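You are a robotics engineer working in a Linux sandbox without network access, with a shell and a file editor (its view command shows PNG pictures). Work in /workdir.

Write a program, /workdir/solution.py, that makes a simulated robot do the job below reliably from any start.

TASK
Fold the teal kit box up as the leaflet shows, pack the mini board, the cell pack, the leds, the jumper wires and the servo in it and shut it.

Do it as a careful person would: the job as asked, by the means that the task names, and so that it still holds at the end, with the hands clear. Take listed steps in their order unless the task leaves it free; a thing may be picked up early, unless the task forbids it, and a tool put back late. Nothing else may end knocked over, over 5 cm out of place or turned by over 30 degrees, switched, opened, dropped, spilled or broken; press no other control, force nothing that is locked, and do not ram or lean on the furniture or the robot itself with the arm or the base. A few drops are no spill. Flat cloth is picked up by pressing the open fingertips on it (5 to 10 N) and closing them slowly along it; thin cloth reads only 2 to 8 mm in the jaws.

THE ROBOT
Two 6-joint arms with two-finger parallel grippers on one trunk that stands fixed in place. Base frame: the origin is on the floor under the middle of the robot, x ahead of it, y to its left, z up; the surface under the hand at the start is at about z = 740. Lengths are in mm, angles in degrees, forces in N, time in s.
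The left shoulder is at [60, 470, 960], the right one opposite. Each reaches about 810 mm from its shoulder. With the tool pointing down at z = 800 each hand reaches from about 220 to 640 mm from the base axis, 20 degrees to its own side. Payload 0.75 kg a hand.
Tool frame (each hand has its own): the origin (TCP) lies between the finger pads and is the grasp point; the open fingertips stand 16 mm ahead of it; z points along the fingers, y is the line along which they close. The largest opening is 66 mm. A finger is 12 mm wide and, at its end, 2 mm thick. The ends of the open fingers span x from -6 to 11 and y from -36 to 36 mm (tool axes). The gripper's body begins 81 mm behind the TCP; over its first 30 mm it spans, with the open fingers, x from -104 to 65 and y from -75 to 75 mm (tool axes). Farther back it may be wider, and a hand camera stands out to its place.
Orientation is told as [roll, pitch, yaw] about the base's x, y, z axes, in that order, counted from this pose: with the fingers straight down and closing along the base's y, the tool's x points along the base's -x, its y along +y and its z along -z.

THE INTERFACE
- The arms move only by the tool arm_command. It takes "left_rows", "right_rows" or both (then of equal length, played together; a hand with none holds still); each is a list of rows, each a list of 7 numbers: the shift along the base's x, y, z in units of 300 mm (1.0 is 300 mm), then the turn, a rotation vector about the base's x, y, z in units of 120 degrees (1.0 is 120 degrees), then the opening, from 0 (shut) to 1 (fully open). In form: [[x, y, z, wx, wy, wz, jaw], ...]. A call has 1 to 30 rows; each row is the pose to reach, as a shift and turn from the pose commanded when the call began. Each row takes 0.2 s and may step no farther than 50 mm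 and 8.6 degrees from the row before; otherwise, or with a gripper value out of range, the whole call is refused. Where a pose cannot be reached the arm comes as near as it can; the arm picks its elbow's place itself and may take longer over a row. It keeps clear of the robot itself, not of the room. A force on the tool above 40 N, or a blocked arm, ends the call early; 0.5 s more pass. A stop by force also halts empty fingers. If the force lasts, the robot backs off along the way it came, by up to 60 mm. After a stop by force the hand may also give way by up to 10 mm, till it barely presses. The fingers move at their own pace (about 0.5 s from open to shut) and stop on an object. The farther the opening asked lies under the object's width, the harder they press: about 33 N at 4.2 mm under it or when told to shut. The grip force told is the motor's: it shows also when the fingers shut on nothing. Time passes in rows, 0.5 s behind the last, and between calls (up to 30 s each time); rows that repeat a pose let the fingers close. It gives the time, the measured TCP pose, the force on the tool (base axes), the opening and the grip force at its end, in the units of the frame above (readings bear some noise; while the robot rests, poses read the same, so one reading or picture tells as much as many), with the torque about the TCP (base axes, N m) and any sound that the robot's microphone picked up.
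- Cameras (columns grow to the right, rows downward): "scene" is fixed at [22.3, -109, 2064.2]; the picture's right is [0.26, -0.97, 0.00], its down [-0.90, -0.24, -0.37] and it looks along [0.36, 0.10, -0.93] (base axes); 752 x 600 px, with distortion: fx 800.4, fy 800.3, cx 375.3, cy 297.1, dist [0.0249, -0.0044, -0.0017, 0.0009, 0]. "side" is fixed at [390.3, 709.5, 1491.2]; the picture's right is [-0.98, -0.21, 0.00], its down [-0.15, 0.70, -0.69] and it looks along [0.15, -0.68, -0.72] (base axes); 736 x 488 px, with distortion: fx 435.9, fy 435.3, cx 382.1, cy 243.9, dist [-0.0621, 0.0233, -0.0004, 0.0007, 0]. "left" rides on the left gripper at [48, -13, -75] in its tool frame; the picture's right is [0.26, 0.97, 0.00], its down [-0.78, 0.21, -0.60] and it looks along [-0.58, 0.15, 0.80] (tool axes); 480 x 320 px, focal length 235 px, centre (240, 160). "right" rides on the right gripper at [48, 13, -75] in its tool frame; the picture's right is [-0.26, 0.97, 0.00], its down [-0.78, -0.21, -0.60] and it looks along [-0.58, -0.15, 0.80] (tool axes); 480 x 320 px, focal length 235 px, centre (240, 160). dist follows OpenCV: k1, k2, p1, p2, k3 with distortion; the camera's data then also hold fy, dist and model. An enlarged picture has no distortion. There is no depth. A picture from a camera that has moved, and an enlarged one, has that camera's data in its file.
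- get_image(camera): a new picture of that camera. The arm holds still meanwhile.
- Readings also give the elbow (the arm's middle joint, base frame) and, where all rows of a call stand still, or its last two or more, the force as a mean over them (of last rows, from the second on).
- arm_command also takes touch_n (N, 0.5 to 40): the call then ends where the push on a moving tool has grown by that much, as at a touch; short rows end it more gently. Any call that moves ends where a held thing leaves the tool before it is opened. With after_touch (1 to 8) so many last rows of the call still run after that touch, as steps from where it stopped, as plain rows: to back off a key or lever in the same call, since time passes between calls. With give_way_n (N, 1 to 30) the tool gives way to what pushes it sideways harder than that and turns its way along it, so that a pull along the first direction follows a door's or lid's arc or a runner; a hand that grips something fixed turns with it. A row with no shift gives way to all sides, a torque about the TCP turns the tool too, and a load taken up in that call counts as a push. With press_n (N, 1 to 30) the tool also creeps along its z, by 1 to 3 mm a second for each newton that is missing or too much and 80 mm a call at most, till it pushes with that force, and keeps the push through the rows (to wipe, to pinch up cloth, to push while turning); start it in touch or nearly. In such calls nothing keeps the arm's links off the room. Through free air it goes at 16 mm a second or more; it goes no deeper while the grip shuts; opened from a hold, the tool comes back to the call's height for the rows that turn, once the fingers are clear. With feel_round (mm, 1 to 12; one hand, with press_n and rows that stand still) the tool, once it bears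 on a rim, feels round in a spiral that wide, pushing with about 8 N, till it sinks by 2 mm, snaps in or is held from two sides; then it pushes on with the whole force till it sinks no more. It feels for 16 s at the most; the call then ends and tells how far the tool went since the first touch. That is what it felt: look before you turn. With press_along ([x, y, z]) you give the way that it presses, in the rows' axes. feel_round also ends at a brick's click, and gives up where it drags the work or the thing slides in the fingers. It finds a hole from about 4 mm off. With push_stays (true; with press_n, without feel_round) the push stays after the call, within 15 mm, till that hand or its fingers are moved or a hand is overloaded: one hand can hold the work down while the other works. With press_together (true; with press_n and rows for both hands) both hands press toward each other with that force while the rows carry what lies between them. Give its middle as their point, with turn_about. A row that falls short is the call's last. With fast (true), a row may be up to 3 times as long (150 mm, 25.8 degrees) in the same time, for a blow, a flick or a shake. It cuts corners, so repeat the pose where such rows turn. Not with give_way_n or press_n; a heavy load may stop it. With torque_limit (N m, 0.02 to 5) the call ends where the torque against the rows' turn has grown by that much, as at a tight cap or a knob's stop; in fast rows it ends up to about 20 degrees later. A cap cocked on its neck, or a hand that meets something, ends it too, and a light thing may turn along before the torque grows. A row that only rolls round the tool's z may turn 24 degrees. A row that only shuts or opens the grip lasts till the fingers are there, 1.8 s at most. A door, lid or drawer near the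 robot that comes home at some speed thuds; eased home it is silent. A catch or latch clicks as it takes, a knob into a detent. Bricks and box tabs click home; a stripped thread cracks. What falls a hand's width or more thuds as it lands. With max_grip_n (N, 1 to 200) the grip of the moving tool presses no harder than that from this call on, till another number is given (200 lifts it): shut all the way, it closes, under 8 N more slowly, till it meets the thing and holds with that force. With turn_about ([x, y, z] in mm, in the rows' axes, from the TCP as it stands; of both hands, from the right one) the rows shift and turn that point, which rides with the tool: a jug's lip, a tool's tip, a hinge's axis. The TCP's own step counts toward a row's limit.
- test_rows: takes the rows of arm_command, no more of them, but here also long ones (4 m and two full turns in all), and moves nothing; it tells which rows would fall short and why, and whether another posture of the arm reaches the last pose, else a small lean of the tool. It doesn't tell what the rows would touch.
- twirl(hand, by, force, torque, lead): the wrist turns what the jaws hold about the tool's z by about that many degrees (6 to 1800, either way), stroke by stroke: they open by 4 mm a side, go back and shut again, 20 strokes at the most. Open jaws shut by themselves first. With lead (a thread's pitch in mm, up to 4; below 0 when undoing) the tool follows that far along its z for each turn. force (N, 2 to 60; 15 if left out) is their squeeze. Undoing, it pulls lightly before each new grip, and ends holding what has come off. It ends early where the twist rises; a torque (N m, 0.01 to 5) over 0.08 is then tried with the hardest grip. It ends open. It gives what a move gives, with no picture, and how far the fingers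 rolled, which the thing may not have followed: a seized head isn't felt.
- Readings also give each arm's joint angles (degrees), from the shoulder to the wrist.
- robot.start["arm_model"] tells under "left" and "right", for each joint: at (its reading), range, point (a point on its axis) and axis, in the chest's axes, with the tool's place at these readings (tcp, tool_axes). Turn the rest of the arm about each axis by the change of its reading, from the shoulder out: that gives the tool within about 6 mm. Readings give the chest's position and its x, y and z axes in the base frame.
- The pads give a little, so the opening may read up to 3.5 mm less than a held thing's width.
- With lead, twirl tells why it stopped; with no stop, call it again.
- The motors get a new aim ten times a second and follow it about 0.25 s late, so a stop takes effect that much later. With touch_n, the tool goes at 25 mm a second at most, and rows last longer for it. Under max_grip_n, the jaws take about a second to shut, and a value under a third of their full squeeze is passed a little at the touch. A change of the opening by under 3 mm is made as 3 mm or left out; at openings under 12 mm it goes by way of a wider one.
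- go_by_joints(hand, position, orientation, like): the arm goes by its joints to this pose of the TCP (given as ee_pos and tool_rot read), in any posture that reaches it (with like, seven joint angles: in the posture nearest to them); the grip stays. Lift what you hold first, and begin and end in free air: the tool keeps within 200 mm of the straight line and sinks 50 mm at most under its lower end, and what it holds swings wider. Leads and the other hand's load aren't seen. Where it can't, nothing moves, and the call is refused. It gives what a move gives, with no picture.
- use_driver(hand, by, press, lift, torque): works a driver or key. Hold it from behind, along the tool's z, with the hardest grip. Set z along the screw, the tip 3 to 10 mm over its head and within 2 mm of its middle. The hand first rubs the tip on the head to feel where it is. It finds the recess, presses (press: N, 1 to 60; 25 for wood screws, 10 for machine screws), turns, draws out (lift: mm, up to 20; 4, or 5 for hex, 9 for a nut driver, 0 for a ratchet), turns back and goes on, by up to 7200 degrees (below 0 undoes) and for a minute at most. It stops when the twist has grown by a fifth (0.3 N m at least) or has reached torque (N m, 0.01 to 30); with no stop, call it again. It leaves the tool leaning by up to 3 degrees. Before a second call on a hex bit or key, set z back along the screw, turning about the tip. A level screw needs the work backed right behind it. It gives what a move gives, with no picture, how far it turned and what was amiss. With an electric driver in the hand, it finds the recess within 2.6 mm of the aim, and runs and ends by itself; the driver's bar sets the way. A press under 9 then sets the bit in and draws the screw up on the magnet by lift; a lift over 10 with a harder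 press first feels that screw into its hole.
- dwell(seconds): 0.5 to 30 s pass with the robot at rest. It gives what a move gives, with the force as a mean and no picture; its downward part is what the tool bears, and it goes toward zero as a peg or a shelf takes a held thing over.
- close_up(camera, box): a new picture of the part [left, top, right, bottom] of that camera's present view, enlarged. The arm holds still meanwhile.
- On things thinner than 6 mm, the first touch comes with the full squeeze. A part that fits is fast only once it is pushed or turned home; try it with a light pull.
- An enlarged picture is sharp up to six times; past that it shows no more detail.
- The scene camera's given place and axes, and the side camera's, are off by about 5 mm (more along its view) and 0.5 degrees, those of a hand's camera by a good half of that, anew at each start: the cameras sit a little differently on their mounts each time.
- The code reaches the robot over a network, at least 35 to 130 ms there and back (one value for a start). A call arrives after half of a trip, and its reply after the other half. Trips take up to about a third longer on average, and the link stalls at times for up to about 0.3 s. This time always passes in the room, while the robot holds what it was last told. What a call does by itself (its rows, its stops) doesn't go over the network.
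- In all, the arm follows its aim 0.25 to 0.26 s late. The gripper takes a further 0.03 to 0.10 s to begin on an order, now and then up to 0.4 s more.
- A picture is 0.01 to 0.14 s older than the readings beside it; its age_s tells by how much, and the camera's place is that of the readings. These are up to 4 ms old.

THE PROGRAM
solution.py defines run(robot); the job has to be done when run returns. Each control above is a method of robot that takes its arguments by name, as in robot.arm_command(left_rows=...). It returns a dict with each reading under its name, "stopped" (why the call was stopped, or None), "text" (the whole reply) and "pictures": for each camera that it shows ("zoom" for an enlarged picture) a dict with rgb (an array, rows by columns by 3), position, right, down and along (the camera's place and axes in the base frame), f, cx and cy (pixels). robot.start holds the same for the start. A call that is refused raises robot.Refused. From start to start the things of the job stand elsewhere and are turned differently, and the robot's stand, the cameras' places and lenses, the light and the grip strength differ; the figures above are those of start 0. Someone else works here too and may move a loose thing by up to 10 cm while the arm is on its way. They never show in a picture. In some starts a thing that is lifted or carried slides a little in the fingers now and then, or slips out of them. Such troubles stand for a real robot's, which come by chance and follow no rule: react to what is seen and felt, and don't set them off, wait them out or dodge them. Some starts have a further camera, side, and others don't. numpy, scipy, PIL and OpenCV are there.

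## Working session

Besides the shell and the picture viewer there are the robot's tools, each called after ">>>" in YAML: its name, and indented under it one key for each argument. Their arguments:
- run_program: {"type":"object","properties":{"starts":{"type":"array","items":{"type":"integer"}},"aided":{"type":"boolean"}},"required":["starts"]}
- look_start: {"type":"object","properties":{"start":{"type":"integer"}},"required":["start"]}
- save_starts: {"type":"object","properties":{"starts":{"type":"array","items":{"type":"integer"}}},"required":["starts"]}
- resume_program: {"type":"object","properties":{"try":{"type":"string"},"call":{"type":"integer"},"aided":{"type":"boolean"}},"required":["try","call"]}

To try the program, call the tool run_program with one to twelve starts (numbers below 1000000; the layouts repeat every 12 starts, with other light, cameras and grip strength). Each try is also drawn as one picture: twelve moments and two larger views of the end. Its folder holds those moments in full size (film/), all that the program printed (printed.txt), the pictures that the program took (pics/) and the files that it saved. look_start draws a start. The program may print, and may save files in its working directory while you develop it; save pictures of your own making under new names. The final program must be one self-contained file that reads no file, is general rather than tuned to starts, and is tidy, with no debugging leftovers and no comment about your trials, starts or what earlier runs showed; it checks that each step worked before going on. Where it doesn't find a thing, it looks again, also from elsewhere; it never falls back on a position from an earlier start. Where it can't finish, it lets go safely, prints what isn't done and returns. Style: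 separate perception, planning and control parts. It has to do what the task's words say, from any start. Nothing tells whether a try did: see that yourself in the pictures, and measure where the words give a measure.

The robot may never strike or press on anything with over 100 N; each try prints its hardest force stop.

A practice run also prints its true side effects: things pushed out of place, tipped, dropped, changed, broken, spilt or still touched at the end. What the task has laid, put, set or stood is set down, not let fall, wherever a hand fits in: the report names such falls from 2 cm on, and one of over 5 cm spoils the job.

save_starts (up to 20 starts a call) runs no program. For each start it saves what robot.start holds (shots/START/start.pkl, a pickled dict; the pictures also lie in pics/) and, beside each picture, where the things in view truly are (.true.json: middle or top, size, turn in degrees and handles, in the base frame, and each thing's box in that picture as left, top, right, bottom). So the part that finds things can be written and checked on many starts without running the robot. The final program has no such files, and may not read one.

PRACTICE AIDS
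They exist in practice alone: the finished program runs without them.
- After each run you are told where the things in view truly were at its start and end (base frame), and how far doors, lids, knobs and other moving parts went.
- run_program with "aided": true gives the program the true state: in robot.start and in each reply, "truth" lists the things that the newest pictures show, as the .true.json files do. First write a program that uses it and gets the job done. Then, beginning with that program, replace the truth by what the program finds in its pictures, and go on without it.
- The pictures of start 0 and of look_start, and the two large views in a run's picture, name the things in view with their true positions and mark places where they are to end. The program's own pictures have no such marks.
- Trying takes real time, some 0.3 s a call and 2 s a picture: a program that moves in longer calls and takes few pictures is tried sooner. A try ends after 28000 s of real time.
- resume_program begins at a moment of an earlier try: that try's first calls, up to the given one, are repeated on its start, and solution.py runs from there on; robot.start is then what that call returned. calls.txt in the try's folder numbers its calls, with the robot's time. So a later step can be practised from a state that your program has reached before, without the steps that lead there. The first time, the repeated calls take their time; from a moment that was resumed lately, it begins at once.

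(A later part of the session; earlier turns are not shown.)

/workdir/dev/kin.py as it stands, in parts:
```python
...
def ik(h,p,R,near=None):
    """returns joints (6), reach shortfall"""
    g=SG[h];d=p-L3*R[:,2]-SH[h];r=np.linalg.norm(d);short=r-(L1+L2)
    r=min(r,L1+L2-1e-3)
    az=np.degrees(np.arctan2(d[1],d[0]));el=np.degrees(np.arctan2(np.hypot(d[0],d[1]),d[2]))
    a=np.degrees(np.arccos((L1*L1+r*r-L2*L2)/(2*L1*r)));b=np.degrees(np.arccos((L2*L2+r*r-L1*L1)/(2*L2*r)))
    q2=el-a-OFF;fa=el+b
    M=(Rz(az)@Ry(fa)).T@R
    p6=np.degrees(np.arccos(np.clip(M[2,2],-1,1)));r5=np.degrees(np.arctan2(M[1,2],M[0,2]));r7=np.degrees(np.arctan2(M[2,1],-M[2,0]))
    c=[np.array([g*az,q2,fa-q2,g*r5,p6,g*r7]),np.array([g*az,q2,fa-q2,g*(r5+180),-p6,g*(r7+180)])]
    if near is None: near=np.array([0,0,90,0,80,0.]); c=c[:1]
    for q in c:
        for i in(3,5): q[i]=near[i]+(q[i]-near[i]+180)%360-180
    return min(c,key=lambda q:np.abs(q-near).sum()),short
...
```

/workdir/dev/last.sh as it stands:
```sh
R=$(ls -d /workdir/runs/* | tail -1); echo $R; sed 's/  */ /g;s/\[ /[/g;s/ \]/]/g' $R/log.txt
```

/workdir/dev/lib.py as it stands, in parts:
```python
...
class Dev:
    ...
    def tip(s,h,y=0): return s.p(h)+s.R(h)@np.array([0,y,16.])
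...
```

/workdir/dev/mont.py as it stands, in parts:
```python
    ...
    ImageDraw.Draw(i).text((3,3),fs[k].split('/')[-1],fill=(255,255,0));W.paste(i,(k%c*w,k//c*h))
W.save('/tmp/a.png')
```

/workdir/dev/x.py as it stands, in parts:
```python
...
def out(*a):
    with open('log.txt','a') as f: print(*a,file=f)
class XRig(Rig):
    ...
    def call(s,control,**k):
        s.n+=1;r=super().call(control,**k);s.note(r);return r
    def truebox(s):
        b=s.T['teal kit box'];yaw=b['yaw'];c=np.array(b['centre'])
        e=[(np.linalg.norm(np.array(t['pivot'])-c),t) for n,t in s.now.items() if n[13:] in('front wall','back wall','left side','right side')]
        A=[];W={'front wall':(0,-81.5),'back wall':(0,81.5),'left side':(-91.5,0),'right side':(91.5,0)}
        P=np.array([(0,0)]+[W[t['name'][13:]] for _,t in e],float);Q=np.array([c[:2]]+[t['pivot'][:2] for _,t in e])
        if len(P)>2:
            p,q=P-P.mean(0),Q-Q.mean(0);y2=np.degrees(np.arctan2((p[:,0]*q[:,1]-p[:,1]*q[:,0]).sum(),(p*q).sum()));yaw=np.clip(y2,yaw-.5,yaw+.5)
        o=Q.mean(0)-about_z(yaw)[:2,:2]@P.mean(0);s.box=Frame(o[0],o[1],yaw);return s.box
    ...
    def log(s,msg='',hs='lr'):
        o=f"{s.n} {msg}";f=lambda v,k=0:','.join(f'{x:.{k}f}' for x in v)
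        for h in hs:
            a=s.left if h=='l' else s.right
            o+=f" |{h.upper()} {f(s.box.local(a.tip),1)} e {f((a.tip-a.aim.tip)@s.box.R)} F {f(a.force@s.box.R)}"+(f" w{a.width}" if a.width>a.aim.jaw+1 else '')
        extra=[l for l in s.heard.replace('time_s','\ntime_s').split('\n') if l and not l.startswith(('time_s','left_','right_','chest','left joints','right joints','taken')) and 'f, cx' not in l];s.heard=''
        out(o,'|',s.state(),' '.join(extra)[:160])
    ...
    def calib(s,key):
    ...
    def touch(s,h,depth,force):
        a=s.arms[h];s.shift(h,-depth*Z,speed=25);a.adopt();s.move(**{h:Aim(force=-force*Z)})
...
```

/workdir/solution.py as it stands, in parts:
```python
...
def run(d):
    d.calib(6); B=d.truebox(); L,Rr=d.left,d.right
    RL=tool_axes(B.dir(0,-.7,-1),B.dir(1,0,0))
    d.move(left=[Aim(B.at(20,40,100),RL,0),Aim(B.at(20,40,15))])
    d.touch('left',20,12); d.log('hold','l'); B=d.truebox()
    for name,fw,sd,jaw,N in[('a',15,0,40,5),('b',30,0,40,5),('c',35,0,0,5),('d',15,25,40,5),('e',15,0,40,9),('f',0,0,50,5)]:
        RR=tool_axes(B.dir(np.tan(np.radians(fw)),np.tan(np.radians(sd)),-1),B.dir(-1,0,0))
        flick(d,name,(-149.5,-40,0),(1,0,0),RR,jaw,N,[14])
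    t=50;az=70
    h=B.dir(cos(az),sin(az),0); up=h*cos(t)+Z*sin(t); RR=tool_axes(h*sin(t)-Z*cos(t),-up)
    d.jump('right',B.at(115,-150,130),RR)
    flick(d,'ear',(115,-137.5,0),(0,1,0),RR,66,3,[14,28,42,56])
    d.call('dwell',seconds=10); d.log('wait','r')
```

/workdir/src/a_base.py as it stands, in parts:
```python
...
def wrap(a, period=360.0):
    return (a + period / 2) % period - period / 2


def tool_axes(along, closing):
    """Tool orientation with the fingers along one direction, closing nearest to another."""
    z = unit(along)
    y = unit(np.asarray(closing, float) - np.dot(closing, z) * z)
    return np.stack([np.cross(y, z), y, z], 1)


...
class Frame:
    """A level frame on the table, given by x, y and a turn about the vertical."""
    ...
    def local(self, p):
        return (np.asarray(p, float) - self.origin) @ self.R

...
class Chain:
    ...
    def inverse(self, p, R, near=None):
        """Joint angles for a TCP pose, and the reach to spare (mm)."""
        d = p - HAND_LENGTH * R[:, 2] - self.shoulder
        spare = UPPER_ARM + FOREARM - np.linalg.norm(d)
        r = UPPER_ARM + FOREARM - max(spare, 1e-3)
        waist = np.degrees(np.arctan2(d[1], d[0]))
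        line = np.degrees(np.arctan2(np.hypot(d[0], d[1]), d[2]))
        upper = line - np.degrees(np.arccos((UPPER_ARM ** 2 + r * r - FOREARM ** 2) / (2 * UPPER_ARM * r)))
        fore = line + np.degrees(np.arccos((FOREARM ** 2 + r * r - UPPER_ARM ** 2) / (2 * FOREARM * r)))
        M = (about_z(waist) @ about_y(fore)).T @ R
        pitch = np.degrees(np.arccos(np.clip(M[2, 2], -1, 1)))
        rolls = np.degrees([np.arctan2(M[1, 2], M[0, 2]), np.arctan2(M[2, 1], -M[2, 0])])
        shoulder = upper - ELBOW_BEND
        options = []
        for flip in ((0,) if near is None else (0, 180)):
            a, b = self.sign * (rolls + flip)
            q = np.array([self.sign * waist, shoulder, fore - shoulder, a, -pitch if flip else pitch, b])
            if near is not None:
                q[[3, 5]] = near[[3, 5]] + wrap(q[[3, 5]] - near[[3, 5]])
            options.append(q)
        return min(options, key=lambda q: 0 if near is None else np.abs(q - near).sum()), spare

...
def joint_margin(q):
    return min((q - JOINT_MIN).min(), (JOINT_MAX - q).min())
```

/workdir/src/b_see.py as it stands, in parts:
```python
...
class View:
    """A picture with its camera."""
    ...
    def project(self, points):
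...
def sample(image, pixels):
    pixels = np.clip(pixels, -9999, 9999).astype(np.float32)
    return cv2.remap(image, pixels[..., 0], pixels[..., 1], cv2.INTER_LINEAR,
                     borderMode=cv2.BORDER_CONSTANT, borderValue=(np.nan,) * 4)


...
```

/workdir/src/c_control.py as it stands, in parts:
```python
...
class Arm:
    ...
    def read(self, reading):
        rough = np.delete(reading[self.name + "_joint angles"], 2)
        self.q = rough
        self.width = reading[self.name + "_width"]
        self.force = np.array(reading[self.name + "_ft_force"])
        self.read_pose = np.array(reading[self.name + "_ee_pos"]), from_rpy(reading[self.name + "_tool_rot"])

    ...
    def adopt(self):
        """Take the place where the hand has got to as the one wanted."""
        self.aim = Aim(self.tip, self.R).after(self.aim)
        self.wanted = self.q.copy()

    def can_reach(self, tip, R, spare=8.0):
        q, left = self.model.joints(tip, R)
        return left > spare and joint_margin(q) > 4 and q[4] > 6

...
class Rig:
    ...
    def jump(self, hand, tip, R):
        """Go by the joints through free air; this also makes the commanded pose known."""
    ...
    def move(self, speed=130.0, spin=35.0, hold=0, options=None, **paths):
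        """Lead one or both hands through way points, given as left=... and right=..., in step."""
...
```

```bash
cd /workdir; python3 - <<'EOF'
s=open('src/a_base.py').read()
s=s.replace("for flip in ((0,) if near is None else (0, 180)):","for flip in (0, 180):")
s=s.replace("a, b = self.sign * (rolls + flip)","a, b = wrap(self.sign * (rolls + flip))")
s=s.replace("return min(options, key=lambda q: 0 if near is None else np.abs(q - near).sum()), spare",
"""if near is None:
            return min(options, key=lambda q: abs(q[3]) + 0.4 * abs(q[5]) + 1000 * (joint_margin(q) < 4)), spare
        return min(options, key=lambda q: np.abs(q - near).sum()), spare""")
open('src/a_base.py','w').write(s)
s=open('src/c_control.py').read()
s=s.replace("and q[4] > 6","and abs(q[4]) > 6")
open('src/c_control.py','w').write(s)
EOF
sed -i 's/t=50;az=70/t=50;az=85/' solution.py
python3 dev/dry.py 6; grep -A9 ERR /tmp/dry/log.txt;  cat dev/dry.py
```

```text
dry ok
"""kinematic dry run: python3 dev/dry.py [start]"""
import sys,os,pickle,json,glob,runpy; sys.path.insert(0,'/workdir/dev')
from lib import *
class Fake:
    class Refused(Exception): pass
    def __init__(s,n):
        s.start=pickle.load(open(f'/workdir/shots/{n}/start.pkl','rb'));T={}
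        for f in glob.glob(f'/workdir/shots/{n}/pics/*.true.json'):
            for t in json.load(open(f))['things']: T[t['name']]=t
        s.start['truth']=list(T.values()); s.r=dict(s.start); s.n=0
        s.q={h:q6(s.start[h+'_joint angles']) for h in('left','right')}; s.c={h:fk(h,s.q[h])[:2] for h in s.q}
    def set(s,h,p,R,near):
        s.c[h]=(p,R);q=ik(h,p,R,near)[0];s.q[h]=q;l=levers(h,q);q=q+np.array([0,l@[1.0,.3,.5],l@[0,.3,.9],0,0,0]);p,R,_,_=fk(h,q)
        p=p.copy();p[2]+=max(0,743-(p+16*R[:,2])[2])
        s.r.update({h+'_ee_pos':list(p),h+'_tool_rot':list(to_rpy(R)),h+'_joint angles':list(np.insert(q,2,0))})
    def arm_command(s,**k):
        for h in('left','right'):
            p0,Ra=s.c[h];prev=np.zeros(7)
            for r in k.get(h+'_rows',[]):
                r=np.array(r);a=np.degrees((Rot.from_rotvec(r[3:6]*120,degrees=True)*Rot.from_rotvec(prev[3:6]*120,degrees=True).inv()).magnitude())
                if not k.get('fast'): assert np.linalg.norm(r[:3]-prev[:3])*300<=50 and a<=8.6,(h,'step',np.linalg.norm(r[:3]-prev[:3])*300,a)
                prev=r;s.set(h,p0+r[:3]*300,Rot.from_rotvec(r[3:6]*120,degrees=True).as_matrix()@Ra,s.q[h]);s.r[h+'_width']=66*r[6]
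        return dict(s.r)
    def go_by_joints(s,hand,position,orientation,like=None):
        s.set(hand,np.array(position,float),rpy(orientation),q6(like) if like else None);return dict(s.r)
    def dwell(s,**k): return dict(s.r)
    def get_image(s,camera): return dict(s.r)
    def close_up(s,camera,box): return dict(s.r,pictures={'zoom':s.start['pictures'][camera]})
os.makedirs('/tmp/dry',exist_ok=True);os.chdir('/tmp/dry')
if os.path.exists('log.txt'): os.remove('log.txt')
runpy.run_path('/workdir/solution.py')['run'](Fake(int(sys.argv[1]) if len(sys.argv)>1 else 1));print('dry ok')
```

>>> run_program:
  starts: [6]
  aided: true

```text
start 6: the program ran to its end; ended at 35 s after 23 calls; force stops 0; side effects: kit box is still touched; picture: runs/018_start6/film.png
truly, at the start (base frame, mm): teal kit box middle [460.0, 51.0, 741.0], turned -7.0 degrees; mini board middle [296.0, -380.0, 748.0], turned -113.0 degrees; teal kit box inside top [460.0, 53.0, 743.0], turned -7.0 degrees; cell pack middle [621.0, -249.0, 748.0], turned -58.0 degrees; leds middle [452.0, -369.0, 748.0], turned 60.0 degrees; jumper wires middle [614.0, -359.0, 748.0], turned -109.0 degrees; servo middle [320.0, -274.0, 749.0], turned 125.0 degrees; teal kit box left side middle [340.0, 65.0, 741.0], turned to 0.0 degrees (shut 90.0, open 0.0); teal kit box left front ear middle [328.0, -42.0, 741.0], turned to -0.0 degrees (shut 90.0, open 0.0); teal kit box left back ear middle [353.0, 172.0, 741.0], turned to 0.0 degrees (shut 90.0, open 0.0); teal kit box front wall middle [447.0, -59.0, 741.0], turned to -0.0 degrees (shut 90.0, open 0.0); teal kit box wall top middle [443.0, -91.0, 741.0], turned to -0.0 degrees (shut 90.0, open 0.0); teal kit box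 inner wall middle [440.0, -123.0, 741.0], turned to -0.0 degrees (shut 90.0, open 0.0); teal kit box back wall middle [473.0, 161.0, 741.0], turned to -0.0 degrees (shut 90.0, open 0.0); teal kit box left lid wing middle [377.0, 282.0, 741.0], turned to 0.0 degrees (shut 90.0, open 0.0); teal kit box right side middle [580.0, 37.0, 741.0], turned to -0.0 degrees (shut 90.0, open 0.0)
truly, at the end (base frame, mm): teal kit box middle [466.0, 45.0, 741.0], turned -6.0 degrees; mini board middle [296.0, -380.0, 748.0], turned -113.0 degrees; teal kit box inside top [466.0, 47.0, 743.0], turned -6.0 degrees; cell pack middle [621.0, -249.0, 748.0], turned -58.0 degrees; leds middle [452.0, -369.0, 748.0], turned 60.0 degrees; jumper wires middle [614.0, -359.0, 748.0], turned -109.0 degrees; servo middle [320.0, -274.0, 749.0], turned 125.0 degrees; teal kit box back wall middle [477.0, 155.0, 741.0], turned to 0.1 degrees (shut 90.0, open 0.0); teal kit box left side middle [346.0, 57.0, 742.0], turned to 0.5 degrees (shut 90.0, open 0.0); teal kit box left front ear middle [336.0, -50.0, 742.0], turned to 0.0 degrees (shut 90.0, open 0.0); teal kit box right side middle [586.0, 34.0, 742.0], turned to 0.1 degrees (shut 90.0, open 0.0); teal kit box right back ear middle [596.0, 141.0, 742.0], turned to 0.1 degrees (shut 90.0, open 0.0); teal kit box left back ear middle [357.0, 164.0, 742.0], turned to 0.1 degrees (shut 90.0, open 0.0); teal kit box front wall middle [455.0, -65.0, 742.0], turned to 0.1 degrees (shut 90.0, open 0.0); teal kit box lid middle [487.0, 260.0, 742.0], turned to -0.1 degrees (shut 90.0, open 0.0); teal kit box right front ear middle [576.0, -74.0, 742.0], turned to -0.0 degrees (shut 90.0, open 0.0)
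truly, parts that move: teal kit box left side turns from 90 (shut) to 0 (open) degrees: 0 at the start, 0 to 0.5 on the way, 0.5 at the end; teal kit box left front ear turns from 90 (shut) to 0 (open) degrees: -0 at the start, -0 to -0 on the way, 0 at the end; teal kit box left back ear turns from 90 (shut) to 0 (open) degrees: 0 at the start, 0 to 0.1 on the way, 0.1 at the end; teal kit box front wall turns from 90 (shut) to 0 (open) degrees: -0 at the start, -0 to 0.1 on the way, 0.1 at the end; teal kit box wall top turns from 90 (shut) to 0 (open) degrees: -0 at the start, -0 to -0 on the way, -0 at the end; teal kit box inner wall turns from 90 (shut) to 0 (open) degrees: -0 at the start, -0 to -0 on the way, -0 at the end; teal kit box back wall turns from 90 (shut) to 0 (open) degrees: -0 at the start, -0 to 0.1 on the way, 0.1 at the end; teal kit box left lid wing turns from 90 (shut) to 0 (open) degrees: 0 at the start, 0 to 0 on the way, 0 at the end
```

```bash
cd /workdir; sh dev/last.sh
```

```text
/workdir/runs/018_start6
5 hold |L 25.9,36.8,7.5 e 0,-0,-0 F -0,3,19 | box 4,-3,1 y0 t0 
8 a touch f=[-158.2 -45.1 -1.5] |R -138.9,-45.1,3.7 e -0,-0,-1 F -1,-1,8 | box -0,0,1 y-0 t0 
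9 push f=[-146.4 -48. -1.] |R -127.1,-48.0,4.1 e 7,-3,-1 F -7,-9,4 w41.6 | box -0,0,1 y-0 t0 
10 arc14 |R -103.8,-57.8,17.1 e 22,-10,-1 F 1,-0,-3 | box 1,-1,1 y0 t0 
11 free |R -151.7,-49.7,28.9 e -1,-2,-4 F 3,8,-1 | box 1,-1,1 y0 t0 
14 b touch f=[-157.8 -39.5 0.4] |R -140.5,-39.7,10.4 e 0,1,1 F -3,-9,6 | box -0,0,1 y-0 t0 
15 push f=[-146.1 -40.7 0.7] |R -128.8,-40.9,10.7 e 7,-1,1 F -6,-10,5 w41.4 | box 1,0,1 y-0 t0 
16 arc14 |R -114.2,-46.1,23.5 e 13,-5,-1 F -0,-1,-3 | box 1,-1,1 y-0 t0 LS=0.5 
17 free |R -153.8,-41.4,34.7 e -2,-0,-5 F 2,9,-3 | box 1,-1,1 y-0 t0 LS=0.5 
20 c touch f=[-158. -41. -0.1] |R -158.0,-41.0,-0.1 e 0,1,1 F -3,-6,7 | box 0,-0,1 y-0 t0 LS=0.5 
21 push f=[-149.1 -42.5 -0.8] |R -149.1,-42.5,-0.8 e 4,-1,-0 F -5,-4,4 | box 0,-0,1 y-0 t0 
22 arc14 |R -127.1,-50.9,12.3 e 20,-8,-1 F 2,9,-4 | box 0,-0,1 y-0 t0 LS=0.5 
ERR m(Rr.aim.tip+Z*4,force=0),Aim(Rr.aim.tip-inw*25+Z*15)]); d.log('free','r')
 ~~~~~~^^^^^^^^^^^^^^^^^^^^^^^^^^^^^^^^^^^^^^^^^^^^^^^^^^^^^^^^^^^^^^^^^
 File "/workdir/src/c_control.py", line 135, in move
 self._send({h: r[first:first + 30] for h, r in rows.items()}, options or {})
 ~~~~~~~~~~^^^^^^^^^^^^^^^^^^^^^^^^^^^^^^^^^^^^^^^^^^^^^^^^^^^^^^^^^^^^^^^^^^
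 File "/workdir/src/c_control.py", line 162, in _send
 raise Trouble(reply["stopped"] or "out of reach")
x.Trouble: out of reach
```

```bash
cd /workdir; cat > solution.py <<'EOF'
import sys; sys.path.insert(0,'/workdir/dev')
from x import *
def ang(d,n): return d.T.get('teal kit box '+n,{}).get('now',0)
def lift(d):
    a,b,c=ang(d,'front wall'),ang(d,'wall top'),ang(d,'inner wall')
    return 58*sin(a)+7*sin(a+b)+55*sin(a+b+c)
def trial(d,name,RR,jaw,N,steps):
    B=d.truebox();Rr=d.right;inw=B.dir(0,1,0);E=(0,-201.5,0)
    o=RR[:,1]*np.sign(RR[:,1]@(inw+Z))*jaw/2+Z*abs(RR[2,0])*5
    d.move(right=[Aim(B.at(E)-inw*12+Z*40+o,RR,jaw,0),Aim(B.at(E)-inw*7+Z*7+o)])
    d.touch('right',14,0); s=f'{name} touch {B.local(Rr.tip-o)[1:]} F{Rr.force[2]:.0f}'
    d.move(right=Aim(Rr.aim.tip+inw*5,force=inw*N-Z),speed=25); s+=f' push {B.local(Rr.tip-o)[1:]}'; Rr.adopt()
    p=Rr.tip;z=0
    for dz in steps:
        d.move(right=Aim(Rr.aim.tip+Z*dz,force=inw*N),speed=100); s+=f' {Rr.tip[2]-p[2]:.1f}/{lift(d):.1f}'
    d.move(right=[Aim(Rr.aim.tip+Z*4,force=0),Aim(Rr.aim.tip-inw*25+Z*15)]); out(s,f'end {lift(d):.1f}')
    if lift(d)>.5:
        d.move(right=[Aim(B.at(0,-190,30)+o),Aim(B.at(0,-190,-2)+o),Aim(B.at(0,-190,30)+o)])
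@experiment
def run(d):
    d.calib(6); B=d.truebox(); L,Rr=d.left,d.right
    RL=tool_axes(B.dir(0,-.7,-1),B.dir(1,0,0))
    d.move(left=[Aim(B.at(20,40,100),RL,0),Aim(B.at(20,40,15))])
    d.touch('left',20,12); d.log('hold','l'); B=d.truebox()
    for t,jaw in[(8,40),(20,40),(35,40),(58,66),(30,0),(45,0)]:
        RR=tool_axes(B.dir(0,sin(t),-cos(t)),B.dir(0,1,1))
        d.jump('right',B.at(0,-200,100),RR)
        trial(d,f't{t} j{jaw} slow',RR,jaw,6,[4]*5)
        trial(d,f't{t} j{jaw} fast',RR,jaw,6,[18])
EOF
python3 dev/dry.py 6; grep -A9 ERR /tmp/dry/log.txt
```

```text
dry ok
```

>>> run_program:
  starts: [6]
  aided: true

```text
start 6: the program ran to its end; ended at 136 s after 119 calls; force stops 0; side effects: kit box is still touched; picture: runs/019_start6/film.png
truly, at the start (base frame, mm): teal kit box middle [460.0, 51.0, 741.0], turned -7.0 degrees; mini board middle [296.0, -380.0, 748.0], turned -113.0 degrees; teal kit box inside top [460.0, 53.0, 743.0], turned -7.0 degrees; cell pack middle [621.0, -249.0, 748.0], turned -58.0 degrees; leds middle [452.0, -369.0, 748.0], turned 60.0 degrees; jumper wires middle [614.0, -359.0, 748.0], turned -109.0 degrees; servo middle [320.0, -274.0, 749.0], turned 125.0 degrees; teal kit box left side middle [340.0, 65.0, 741.0], turned to 0.0 degrees (shut 90.0, open 0.0); teal kit box left front ear middle [328.0, -42.0, 741.0], turned to -0.0 degrees (shut 90.0, open 0.0); teal kit box left back ear middle [353.0, 172.0, 741.0], turned to 0.0 degrees (shut 90.0, open 0.0); teal kit box front wall middle [447.0, -59.0, 741.0], turned to -0.0 degrees (shut 90.0, open 0.0); teal kit box wall top middle [443.0, -91.0, 741.0], turned to -0.0 degrees (shut 90.0, open 0.0); teal kit box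 inner wall middle [440.0, -123.0, 741.0], turned to -0.0 degrees (shut 90.0, open 0.0); teal kit box back wall middle [473.0, 161.0, 741.0], turned to -0.0 degrees (shut 90.0, open 0.0); teal kit box left lid wing middle [377.0, 282.0, 741.0], turned to 0.0 degrees (shut 90.0, open 0.0); teal kit box right side middle [580.0, 37.0, 741.0], turned to -0.0 degrees (shut 90.0, open 0.0)
truly, at the end (base frame, mm): teal kit box middle [465.0, 46.0, 741.0], turned -7.0 degrees; mini board middle [296.0, -380.0, 748.0], turned -113.0 degrees; teal kit box inside top [465.0, 48.0, 743.0], turned -7.0 degrees; cell pack middle [621.0, -249.0, 748.0], turned -58.0 degrees; leds middle [452.0, -369.0, 748.0], turned 60.0 degrees; jumper wires middle [614.0, -359.0, 748.0], turned -109.0 degrees; servo middle [320.0, -274.0, 749.0], turned 125.0 degrees; teal kit box inner wall middle [444.0, -128.0, 742.0], turned to 0.8 degrees (shut 90.0, open 0.0); teal kit box back wall middle [478.0, 156.0, 741.0], turned to 0.1 degrees (shut 90.0, open 0.0); teal kit box wall top middle [448.0, -96.0, 742.0], turned to 0.7 degrees (shut 90.0, open 0.0); teal kit box front wall middle [452.0, -64.0, 741.0], turned to -0.0 degrees (shut 90.0, open 0.0); teal kit box right side middle [585.0, 31.0, 742.0], turned to 0.1 degrees (shut 90.0, open 0.0); teal kit box right back ear middle [598.0, 138.0, 742.0], turned to 0.1 degrees (shut 90.0, open 0.0); teal kit box left side middle [345.0, 61.0, 742.0], turned to 0.1 degrees (shut 90.0, open 0.0); teal kit box left back ear middle [358.0, 167.0, 742.0], turned to 0.1 degrees (shut 90.0, open 0.0); teal kit box left front ear middle [332.0, -46.0, 742.0], turned to -0.0 degrees (shut 90.0, open 0.0)
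truly, parts that move: teal kit box left side turns from 90 (shut) to 0 (open) degrees: 0 at the start, 0 to 0.1 on the way, 0.1 at the end; teal kit box left front ear turns from 90 (shut) to 0 (open) degrees: -0 at the start, -0 to -0 on the way, -0 at the end; teal kit box left back ear turns from 90 (shut) to 0 (open) degrees: 0 at the start, 0 to 0.1 on the way, 0.1 at the end; teal kit box front wall turns from 90 (shut) to 0 (open) degrees: -0 at the start, -0 to 6.8 on the way, -0 at the end; teal kit box wall top turns from 90 (shut) to 0 (open) degrees: -0 at the start, -0.1 to 4 on the way, 0.7 at the end; teal kit box inner wall turns from 90 (shut) to 0 (open) degrees: -0 at the start, -0 to 3.5 on the way, 0.8 at the end; teal kit box back wall turns from 90 (shut) to 0 (open) degrees: -0 at the start, -0 to 0.1 on the way, 0.1 at the end; teal kit box left lid wing turns from 90 (shut) to 0 (open) degrees: 0 at the start, 0 to 0 on the way, 0 at the end
```

```bash
cd /workdir; sh dev/last.sh
```

```text
/workdir/runs/019_start6
5 hold |L 25.9,35.5,8.2 e 1,-0,0 F -2,4,20 | box 5,-4,1 y0 t0 
t8 j40 slow touch [-208.5 -2.4] F7 push [-201.4 -2.2] 2.5/2.5 6.8/6.2 9.4/9.5 14.5/14.7 20.2/19.4 end 1.5
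t8 j40 fast touch [-207.9 -2.4] F4 push [-201.3 -2.1] 14.9/14.7 end 1.9
t20 j40 slow touch [-209.8 -2.] F8 push [-200.9 -1.2] 1.8/1.9 5.8/6.3 9.8/10.3 13.9/14.1 19.2/19.0 end 1.7
t20 j40 fast touch [-206.5 -1.9] F4 push [-200.9 -1.4] 13.9/14.1 end 1.8
t35 j40 slow touch [-208.2 -1.7] F9 push [-200.8 -1.1] 2.7/2.1 6.1/5.4 11.7/3.3 15.8/3.3 20.4/3.3 end 3.3
t35 j40 fast touch [-207.7 -0.7] F8 push [-200.2 -1.3] 17.1/21.5 end 1.7
t58 j66 slow touch [-208.2 -0.6] F5 push [-201.6 -0.1] 0.7/1.7 5.6/4.0 10.7/8.9 14.6/12.7 18.3/17.4 end 1.5
t58 j66 fast touch [-207.2 -0.] F6 push [-201.6 -0.6] 18.6/0.6 end 0.6
t30 j0 slow touch [-209.2 -2.6] F10 push [-202.3 -1.7] 0.9/1.9 5.0/5.8 10.0/10.1 13.9/2.1 20.5/2.1 end 2.1
t30 j0 fast touch [-209. -2.1] F7 push [-202. -2.3] 15.9/18.9 end 1.8
t45 j0 slow touch [-207.2 -1.8] F6 push [-201.8 -1.6] 1.5/2.6 6.4/7.0 14.2/2.8 18.8/2.8 22.1/2.8 end 2.8
t45 j0 fast touch [-207.2 -1.2] F6 push [-200.7 -1.8] 18.1/20.9 end 1.5
```

```bash
cd /workdir
cat > solution.py <<'EOF'
import sys; sys.path.insert(0,'/workdir/dev')
from x import *
def ang(d,n): return d.T.get('teal kit box '+n,{}).get('now',0)
def flick(d,name,E,inw,RR,jaw,N,tops,r=58):
    B=d.truebox();Rr=d.right;inw=B.dir(inw)
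    o=RR[:,1]*np.sign(RR[:,1]@(inw+Z))*jaw/2+Z*abs(RR[2,0])*5
    d.move(right=[Aim(B.at(E)-inw*12+Z*60+o,RR,jaw,0),Aim(B.at(E)-inw*7+Z*7+o)])
    d.touch('right',14,0)
    d.move(right=Aim(Rr.aim.tip+inw*5,force=inw*4-Z),speed=25); Rr.adopt()
    d.move(right=Aim(force=inw*N-Z),left=Aim(force=-inw*N*.7-16*Z)); d.log(f'{name} push f={B.local(Rr.tip-o)}','r')
    p=Rr.tip
    if (p-o-B.at(E))@inw<10:
      for a in tops:
        ft=min(a,20)*.3
        f=inw*(N*cos(a)+ft*sin(a))+Z*(-N*sin(a)+ft*cos(a))
        d.move(right=Aim(p+inw*r*(1-cos(a))+Z*r*sin(a),force=f),speed=100); d.log(f'arc{a}','r')
        if (Rr.tip-Rr.aim.tip)@inw>15: break
    d.move(right=[Aim(Rr.aim.tip+Z*4,force=0),Aim(Rr.aim.tip-inw*25+Z*15)],left=Aim(force=-12*Z)); d.log('free','r')
@experiment
def run(d):
    d.calib(6); B=d.truebox(); L,Rr=d.left,d.right
    RL=tool_axes(B.dir(0,-.7,-1),B.dir(1,0,0))
    d.move(left=[Aim(B.at(20,10,100),RL,0),Aim(B.at(20,10,15))])
    d.touch('left',20,12); d.log('hold','l'); B=d.truebox()
    for name,fw,sd,jaw,N in[('a',8,0,30,8),('b',8,0,30,14),('c',8,0,30,14)]:
        RR=tool_axes(B.dir(np.tan(np.radians(fw)),np.tan(np.radians(sd)),-1),B.dir(-1,0,0))
        flick(d,name,(-149.5,-30,0),(1,0,0),RR,jaw,N,range(4,50,4))
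    d.call('dwell',seconds=10); d.log('wait','r')
EOF
python3 dev/dry.py 6; grep -A9 ERR /tmp/dry/log.txt
```

```text
dry ok
```

>>> run_program:
  starts: [6]
  aided: true

```text
start 6: the program ran to its end; ended at 65 s after 47 calls; force stops 0; side effects: kit box is still touched; picture: runs/020_start6/film.png
truly, at the start (base frame, mm): teal kit box middle [460.0, 51.0, 741.0], turned -7.0 degrees; mini board middle [296.0, -380.0, 748.0], turned -113.0 degrees; teal kit box inside top [460.0, 53.0, 743.0], turned -7.0 degrees; cell pack middle [621.0, -249.0, 748.0], turned -58.0 degrees; leds middle [452.0, -369.0, 748.0], turned 60.0 degrees; jumper wires middle [614.0, -359.0, 748.0], turned -109.0 degrees; servo middle [320.0, -274.0, 749.0], turned 125.0 degrees; teal kit box left side middle [340.0, 65.0, 741.0], turned to 0.0 degrees (shut 90.0, open 0.0); teal kit box left front ear middle [328.0, -42.0, 741.0], turned to -0.0 degrees (shut 90.0, open 0.0); teal kit box left back ear middle [353.0, 172.0, 741.0], turned to 0.0 degrees (shut 90.0, open 0.0); teal kit box front wall middle [447.0, -59.0, 741.0], turned to -0.0 degrees (shut 90.0, open 0.0); teal kit box wall top middle [443.0, -91.0, 741.0], turned to -0.0 degrees (shut 90.0, open 0.0); teal kit box inner wall middle [440.0, -123.0, 741.0], turned to -0.0 degrees (shut 90.0, open 0.0); teal kit box back wall middle [473.0, 161.0, 741.0], turned to -0.0 degrees (shut 90.0, open 0.0); teal kit box left lid wing middle [377.0, 282.0, 741.0], turned to 0.0 degrees (shut 90.0, open 0.0); teal kit box right side middle [580.0, 37.0, 741.0], turned to -0.0 degrees (shut 90.0, open 0.0)
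truly, at the end (base frame, mm): teal kit box middle [465.0, 45.0, 741.0], turned -6.0 degrees; mini board middle [296.0, -380.0, 748.0], turned -113.0 degrees; teal kit box inside top [465.0, 47.0, 743.0], turned -6.0 degrees; cell pack middle [621.0, -249.0, 748.0], turned -58.0 degrees; leds middle [452.0, -369.0, 748.0], turned 60.0 degrees; jumper wires middle [614.0, -359.0, 748.0], turned -109.0 degrees; servo middle [320.0, -274.0, 749.0], turned 125.0 degrees; teal kit box left side middle [349.0, 57.0, 757.0], turned to 32.0 degrees (shut 90.0, open 0.0); teal kit box left front ear middle [338.0, -50.0, 757.0], turned to -0.0 degrees (shut 90.0, open 0.0); teal kit box back wall middle [476.0, 156.0, 741.0], turned to 0.1 degrees (shut 90.0, open 0.0); teal kit box right side middle [585.0, 33.0, 742.0], turned to 0.1 degrees (shut 90.0, open 0.0); teal kit box front wall middle [453.0, -65.0, 742.0], turned to 0.0 degrees (shut 90.0, open 0.0); teal kit box right back ear middle [595.0, 140.0, 742.0], turned to 0.1 degrees (shut 90.0, open 0.0); teal kit box left back ear middle [360.0, 164.0, 757.0], turned to 0.1 degrees (shut 90.0, open 0.0); teal kit box right front ear middle [573.0, -74.0, 742.0], turned to -0.0 degrees (shut 90.0, open 0.0); teal kit box wall top middle [450.0, -97.0, 742.0], turned to -0.0 degrees (shut 90.0, open 0.0)
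truly, parts that move: teal kit box left side turns from 90 (shut) to 0 (open) degrees: 0 at the start, 0 to 74.7 on the way, 32 at the end; teal kit box left front ear turns from 90 (shut) to 0 (open) degrees: -0 at the start, -0 to -0 on the way, -0 at the end; teal kit box left back ear turns from 90 (shut) to 0 (open) degrees: 0 at the start, 0 to 0.1 on the way, 0.1 at the end; teal kit box front wall turns from 90 (shut) to 0 (open) degrees: -0 at the start, -0 to -0 on the way, 0 at the end; teal kit box wall top turns from 90 (shut) to 0 (open) degrees: -0 at the start, -0 to -0 on the way, -0 at the end; teal kit box inner wall turns from 90 (shut) to 0 (open) degrees: -0 at the start, -0 to -0 on the way, -0 at the end; teal kit box back wall turns from 90 (shut) to 0 (open) degrees: -0 at the start, -0 to 0.1 on the way, 0.1 at the end; teal kit box left lid wing turns from 90 (shut) to 0 (open) degrees: 0 at the start, 0 to 0 on the way, 0 at the end
```

```bash
cd /workdir; sh dev/last.sh
```

```text
/workdir/runs/020_start6
5 hold |L 25.1,6.6,7.1 e 0,0,-1 F -4,4,19 | box 3,-4,1 y0 t0 
10 a push f=[-146.6 -37.3 -1.8] |R -131.7,-37.3,0.3 e 1,0,-0 F -9,1,5 w31.4 | box -0,0,1 y-0 t0 
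11 arc4 |R -131.4,-37.8,2.3 e 0,-0,-2 F -8,1,-3 w31.2 | box 1,-1,1 y0 t0 LS=1.2 
12 arc8 |R -130.5,-38.5,5.2 e 1,-1,-3 F -8,-0,-3 w31.2 | box 1,-1,1 y0 t0 LS=4.3 
13 arc12 |R -130.4,-38.6,7.6 e 0,-1,-5 F -8,-0,-5 w31.2 | box 1,-1,1 y0 t0 LS=7.1 
14 arc16 |R -128.8,-38.3,13.0 e 1,-1,-3 F -7,3,-6 w31.4 | box 1,-1,1 y0 t0 LS=12 
15 arc20 |R -128.6,-38.0,16.9 e -0,-1,-3 F -10,-1,-6 w31.4 | box 1,-1,1 y0 t0 LS=16 
16 arc24 |R -126.8,-38.8,19.9 e -0,-1,-4 F -8,5,-5 w31.5 | box 1,-1,1 y0 t0 LS=20 
17 arc28 |R -125.8,-38.0,25.3 e -1,-1,-2 F -9,-0,-5 w31.4 | box 1,-1,1 y0 t0 LS=24 
18 arc32 |R -124.9,-38.4,26.2 e -2,-1,-5 F -10,0,-4 w31.4 | box 1,-1,1 y0 t0 LS=26 
19 arc36 |R -122.8,-38.4,29.7 e -2,-1,-5 F -11,-2,-2 w31.4 | box 1,-1,1 y0 t0 LS=30 
20 arc40 |R -120.7,-38.7,33.7 e -3,-1,-4 F -10,0,-1 w31.4 | box 1,-1,1 y0 t0 LS=34 
21 arc44 |R -116.4,-38.7,38.7 e -1,-1,-2 F -11,-4,1 w31.4 | box 1,-1,1 y0 t0 LS=41 
22 arc48 |R -112.1,-38.8,43.7 e 0,-2,0 F -11,-4,2 w31.2 | box 1,-1,1 y0 t0 LS=48 
23 free |R -138.7,-39.1,53.4 e -1,-2,-5 F 3,11,-1 | box 1,-1,1 y0 t0 LS=20 
28 b push f=[-144.6 -32. -1.] |R -129.8,-32.0,1.1 e 3,0,1 F -16,-5,5 w32.1 | box 0,0,1 y0 t0 LS=4.2 
29 arc4 |R -129.5,-32.6,3.5 e 0,-1,-2 F -14,-1,-2 w31.9 | box 0,0,1 y0 t0 LS=7.3 
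30 arc8 |R -128.8,-32.0,9.5 e 0,-0,0 F -13,-1,-1 w31.7 | box 0,0,1 y0 t0 LS=13 
31 arc12 |R -127.7,-32.1,15.3 e 1,-0,2 F -14,-2,-1 w31.7 | box 0,0,1 y0 t0 LS=19 
32 arc16 |R -124.5,-32.2,21.8 e 3,-0,5 F -15,-3,2 w31.9 | box 0,0,1 y0 t0 LS=26 
33 arc20 |R -117.1,-32.3,29.0 e 9,-0,8 F -12,-1,4 w31.5 | box 0,0,1 y0 t0 LS=40 
34 arc24 |R -84.2,-43.9,33.2 e 41,-12,9 F -5,-1,-2 | box 0,0,1 y0 t0 LS=75 
35 free |R -150.6,-33.0,34.8 e -1,-1,-5 F 4,10,-3 | box 0,0,1 y0 t0 LS=36 
40 c push f=[-145.2 -30.1 -1.6] |R -130.4,-30.2,0.5 e 3,-0,-1 F -13,-1,3 w31.9 | box -0,0,1 y-0 t0 LS=4.0 
41 arc4 |R -129.8,-30.3,3.4 e 0,-0,-1 F -15,-1,-1 w32.1 | box -0,0,1 y-0 t0 LS=6.8 
42 arc8 |R -129.0,-30.1,9.4 e 1,0,1 F -14,-1,-0 w32.1 | box -0,0,1 y-0 t0 LS=13 
43 arc12 |R -127.6,-30.2,14.8 e 2,0,2 F -14,-5,0 w31.9 | box -0,0,1 y-0 t0 LS=18 
44 arc16 |R -123.8,-29.8,21.8 e 4,0,5 F -14,-3,2 w31.7 | box -0,0,1 y-0 t0 LS=29 
45 arc20 |R -85.6,-41.7,28.3 e 41,-11,8 F -6,-0,-4 | box -0,0,1 y-0 t0 LS=72 
46 free |R -153.7,-31.1,29.5 e -2,-1,-6 F 4,11,-2 | box -0,0,1 y-0 t0 LS=32 
47 wait |R -153.9,-31.8,30.9 e -2,-2,-4 F 3,6,-2 | box 1,-1,1 y-0 t0 LS=32 
```

```bash
cd /workdir
cat > /tmp/lay.py <<'EOF'
import sys,json,glob; sys.path.insert(0,'/workdir/dev')
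from x import *
edge=[302,187,196,200,248,243,260,204,244,254,196,302]
S=.42;W,H=560,400
ims=[]
for n in range(12):
    T={}
    for f in glob.glob(f'/workdir/shots/{n}/pics/*.true.json'):
        for t in json.load(open(f))['things']: T[t['name']]=t
    im=np.full((H,W,3),255,np.uint8)
    px=lambda P:np.int32(np.c_[W/2+40-np.atleast_2d(P)[:,1]*S,H-(np.atleast_2d(P)[:,0]-0)*S])
    b=T['teal kit box'];B=Frame(b['centre'][0],b['centre'][1],b['yaw'])
    cv2.polylines(im,[px(B.at(np.c_[OUTLINE,0*OUTLINE[:,0]]))],True,(160,160,0),2)
    C=Frame(415,b['centre'][1],0);cv2.polylines(im,[px(C.at(np.c_[OUTLINE,0*OUTLINE[:,0]]))],True,(200,200,200),1)
    cv2.polylines(im,[px(np.array([[edge[n],-500],[edge[n],800]]))],False,(0,100,200),1)
    cv2.polylines(im,[px(np.array([[170,-500],[170,800]]))],False,(0,0,0),1)
    for k,t in T.items():
        if k.startswith('teal') or 'size' not in t: continue
        c=t.get('centre',t.get('top'));s=t['size'];F=Frame(c[0],c[1],t.get('yaw',0))
        cv2.polylines(im,[px(F.at(np.array([[1,1,0],[1,-1,0],[-1,-1,0],[-1,1,0]])*np.array(s)/2))],True,(0,0,255) if c[1]>0 else (255,0,0),1)
    cv2.putText(im,str(n),(10,25),0,.8,(0,0,0),2);cv2.rectangle(im,(0,0),(W,H),(0,0,0));ims.append(im)
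cv2.imwrite('/tmp/a.png',np.vstack([np.hstack(ims[i:i+3]) for i in range(0,12,3)]))
EOF
python3 /tmp/lay.py
```

```text
(no output)
```

View /tmp/a.png

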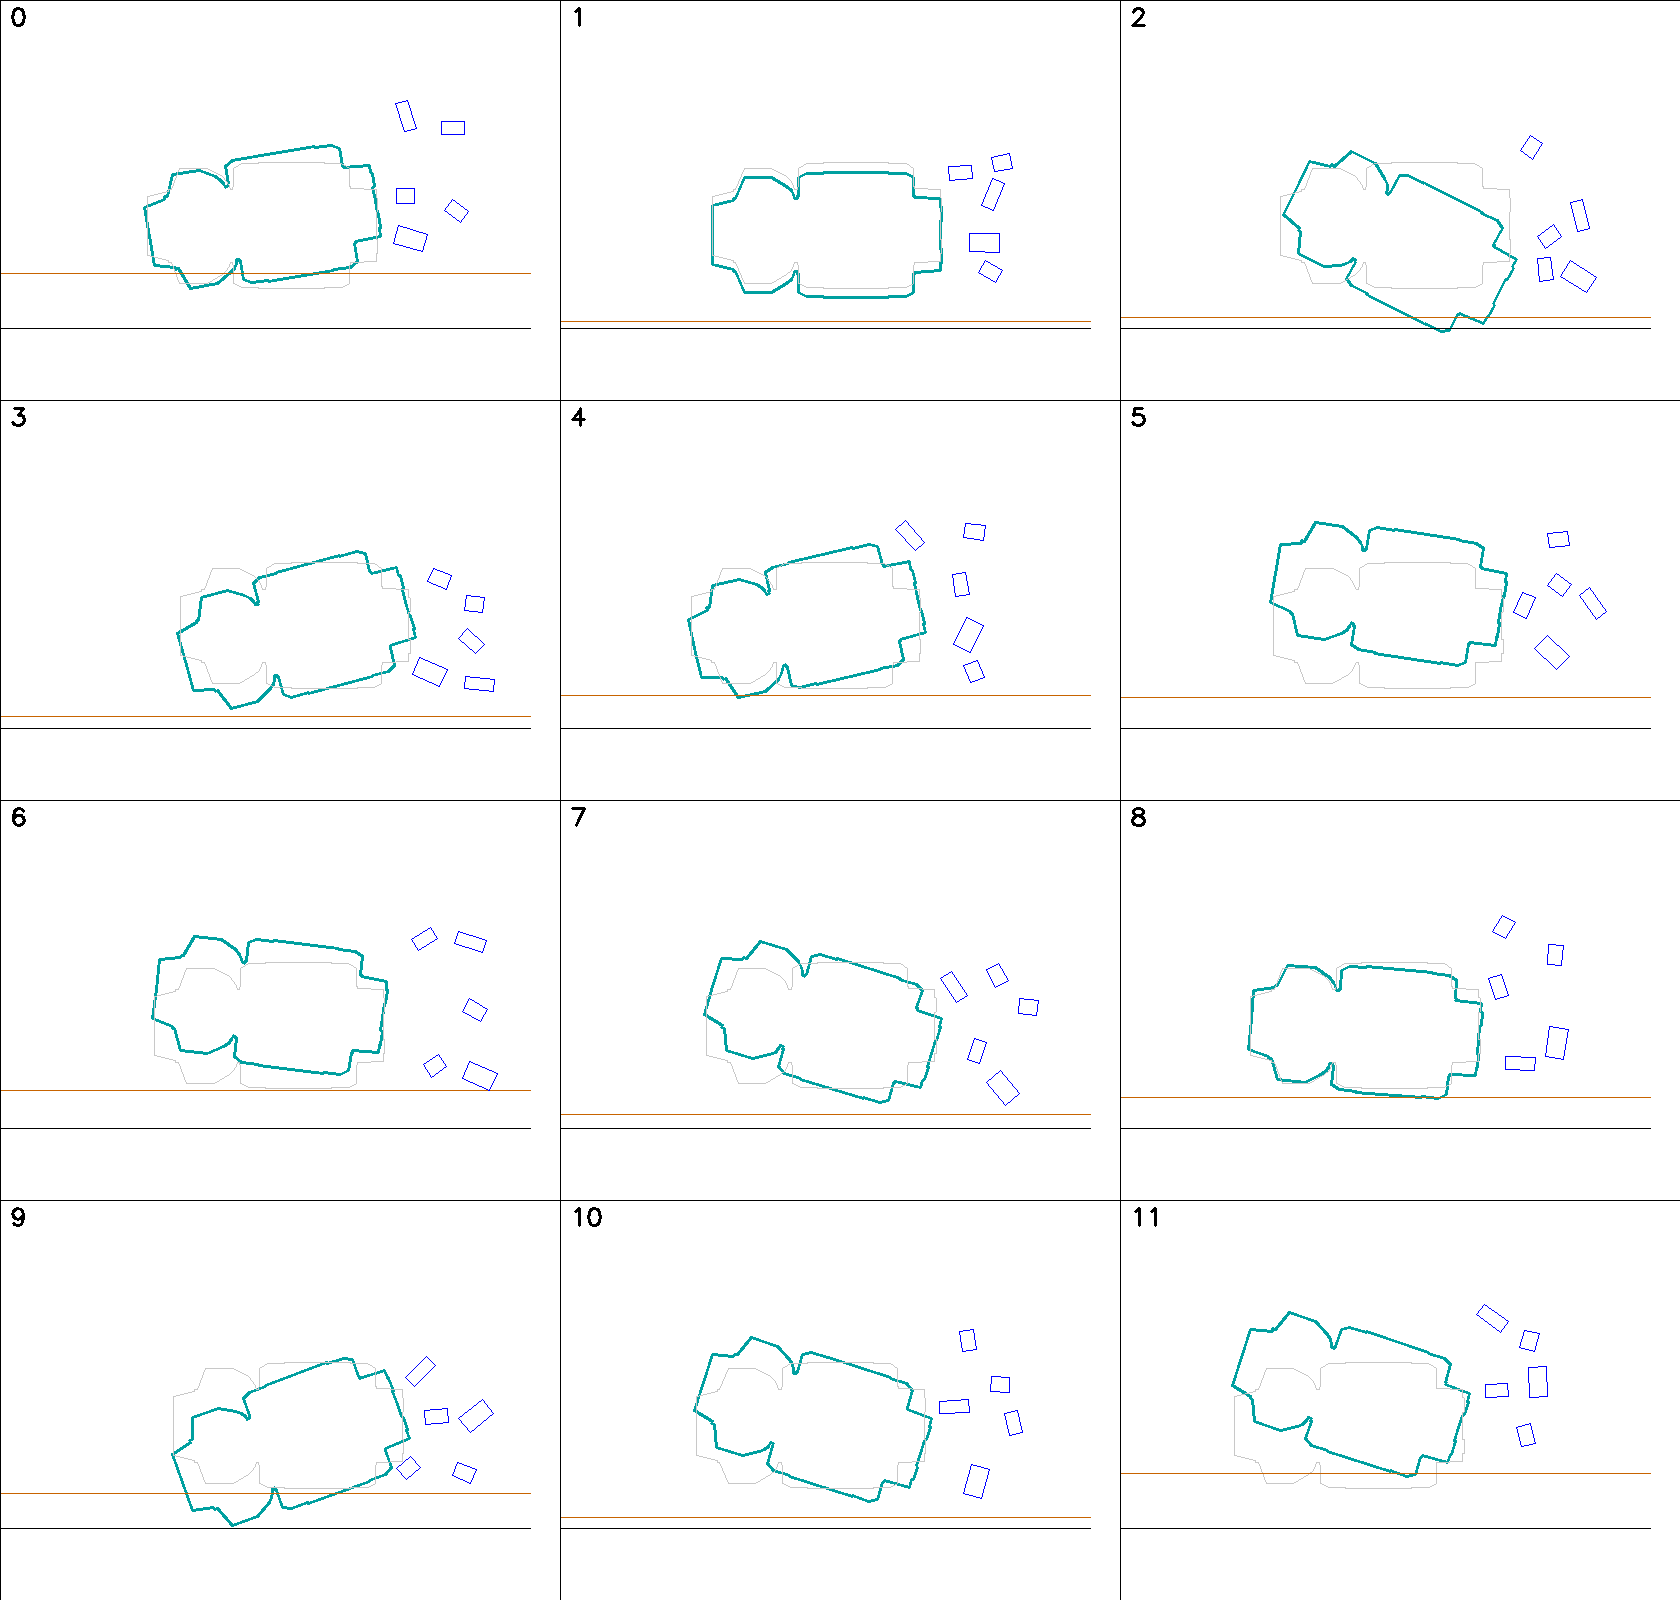

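```bash
cd /workdir; cat > /tmp/lay2.py <<'EOF'
import sys,json,glob; sys.path.insert(0,'/workdir/dev')
from x import *
ims=[];S=.75
ys=np.arange(800,130,-1/S);xs=np.arange(720,170,-1/S)
G=np.stack(np.broadcast_arrays(xs[:,None],ys[None,:],745.),-1)
for n in range(12):
    st=pickle.load(open(f'/workdir/shots/{n}/start.pkl','rb'));T={}
    for f in glob.glob(f'/workdir/shots/{n}/pics/*.true.json'):
        for t in json.load(open(f))['things']: T[t['name']]=t
    vs=[View(st['pictures'][c]) for c in('scene','side')]
    a,b=[np.nan_to_num(sample(v.rgb.astype(np.float32),v.project(G))) for v in vs]
    im=np.where((a.sum(-1,keepdims=True)<230),b,a).astype(np.uint8)[...,::-1].copy()
    px=lambda P:np.int32(np.c_[(800-P[:,1])*S,(720-P[:,0])*S])
    b=T['teal kit box'];B=Frame(b['centre'][0],b['centre'][1],b['yaw'])
    cv2.polylines(im,[px(B.at(np.c_[OUTLINE,0*OUTLINE[:,0]]))],True,(255,255,0),1)
    C=Frame(415,b['centre'][1],0);cv2.polylines(im,[px(C.at(np.c_[OUTLINE,0*OUTLINE[:,0]]))],True,(0,0,255),1)
    cv2.putText(im,str(n),(10,25),0,.8,(0,0,255),2);ims.append(im)
cv2.imwrite('/tmp/a.png',np.vstack([np.hstack(ims[i:i+3]) for i in range(0,12,3)]))
EOF
python3 /tmp/lay2.py
```

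```text
(no output)
```

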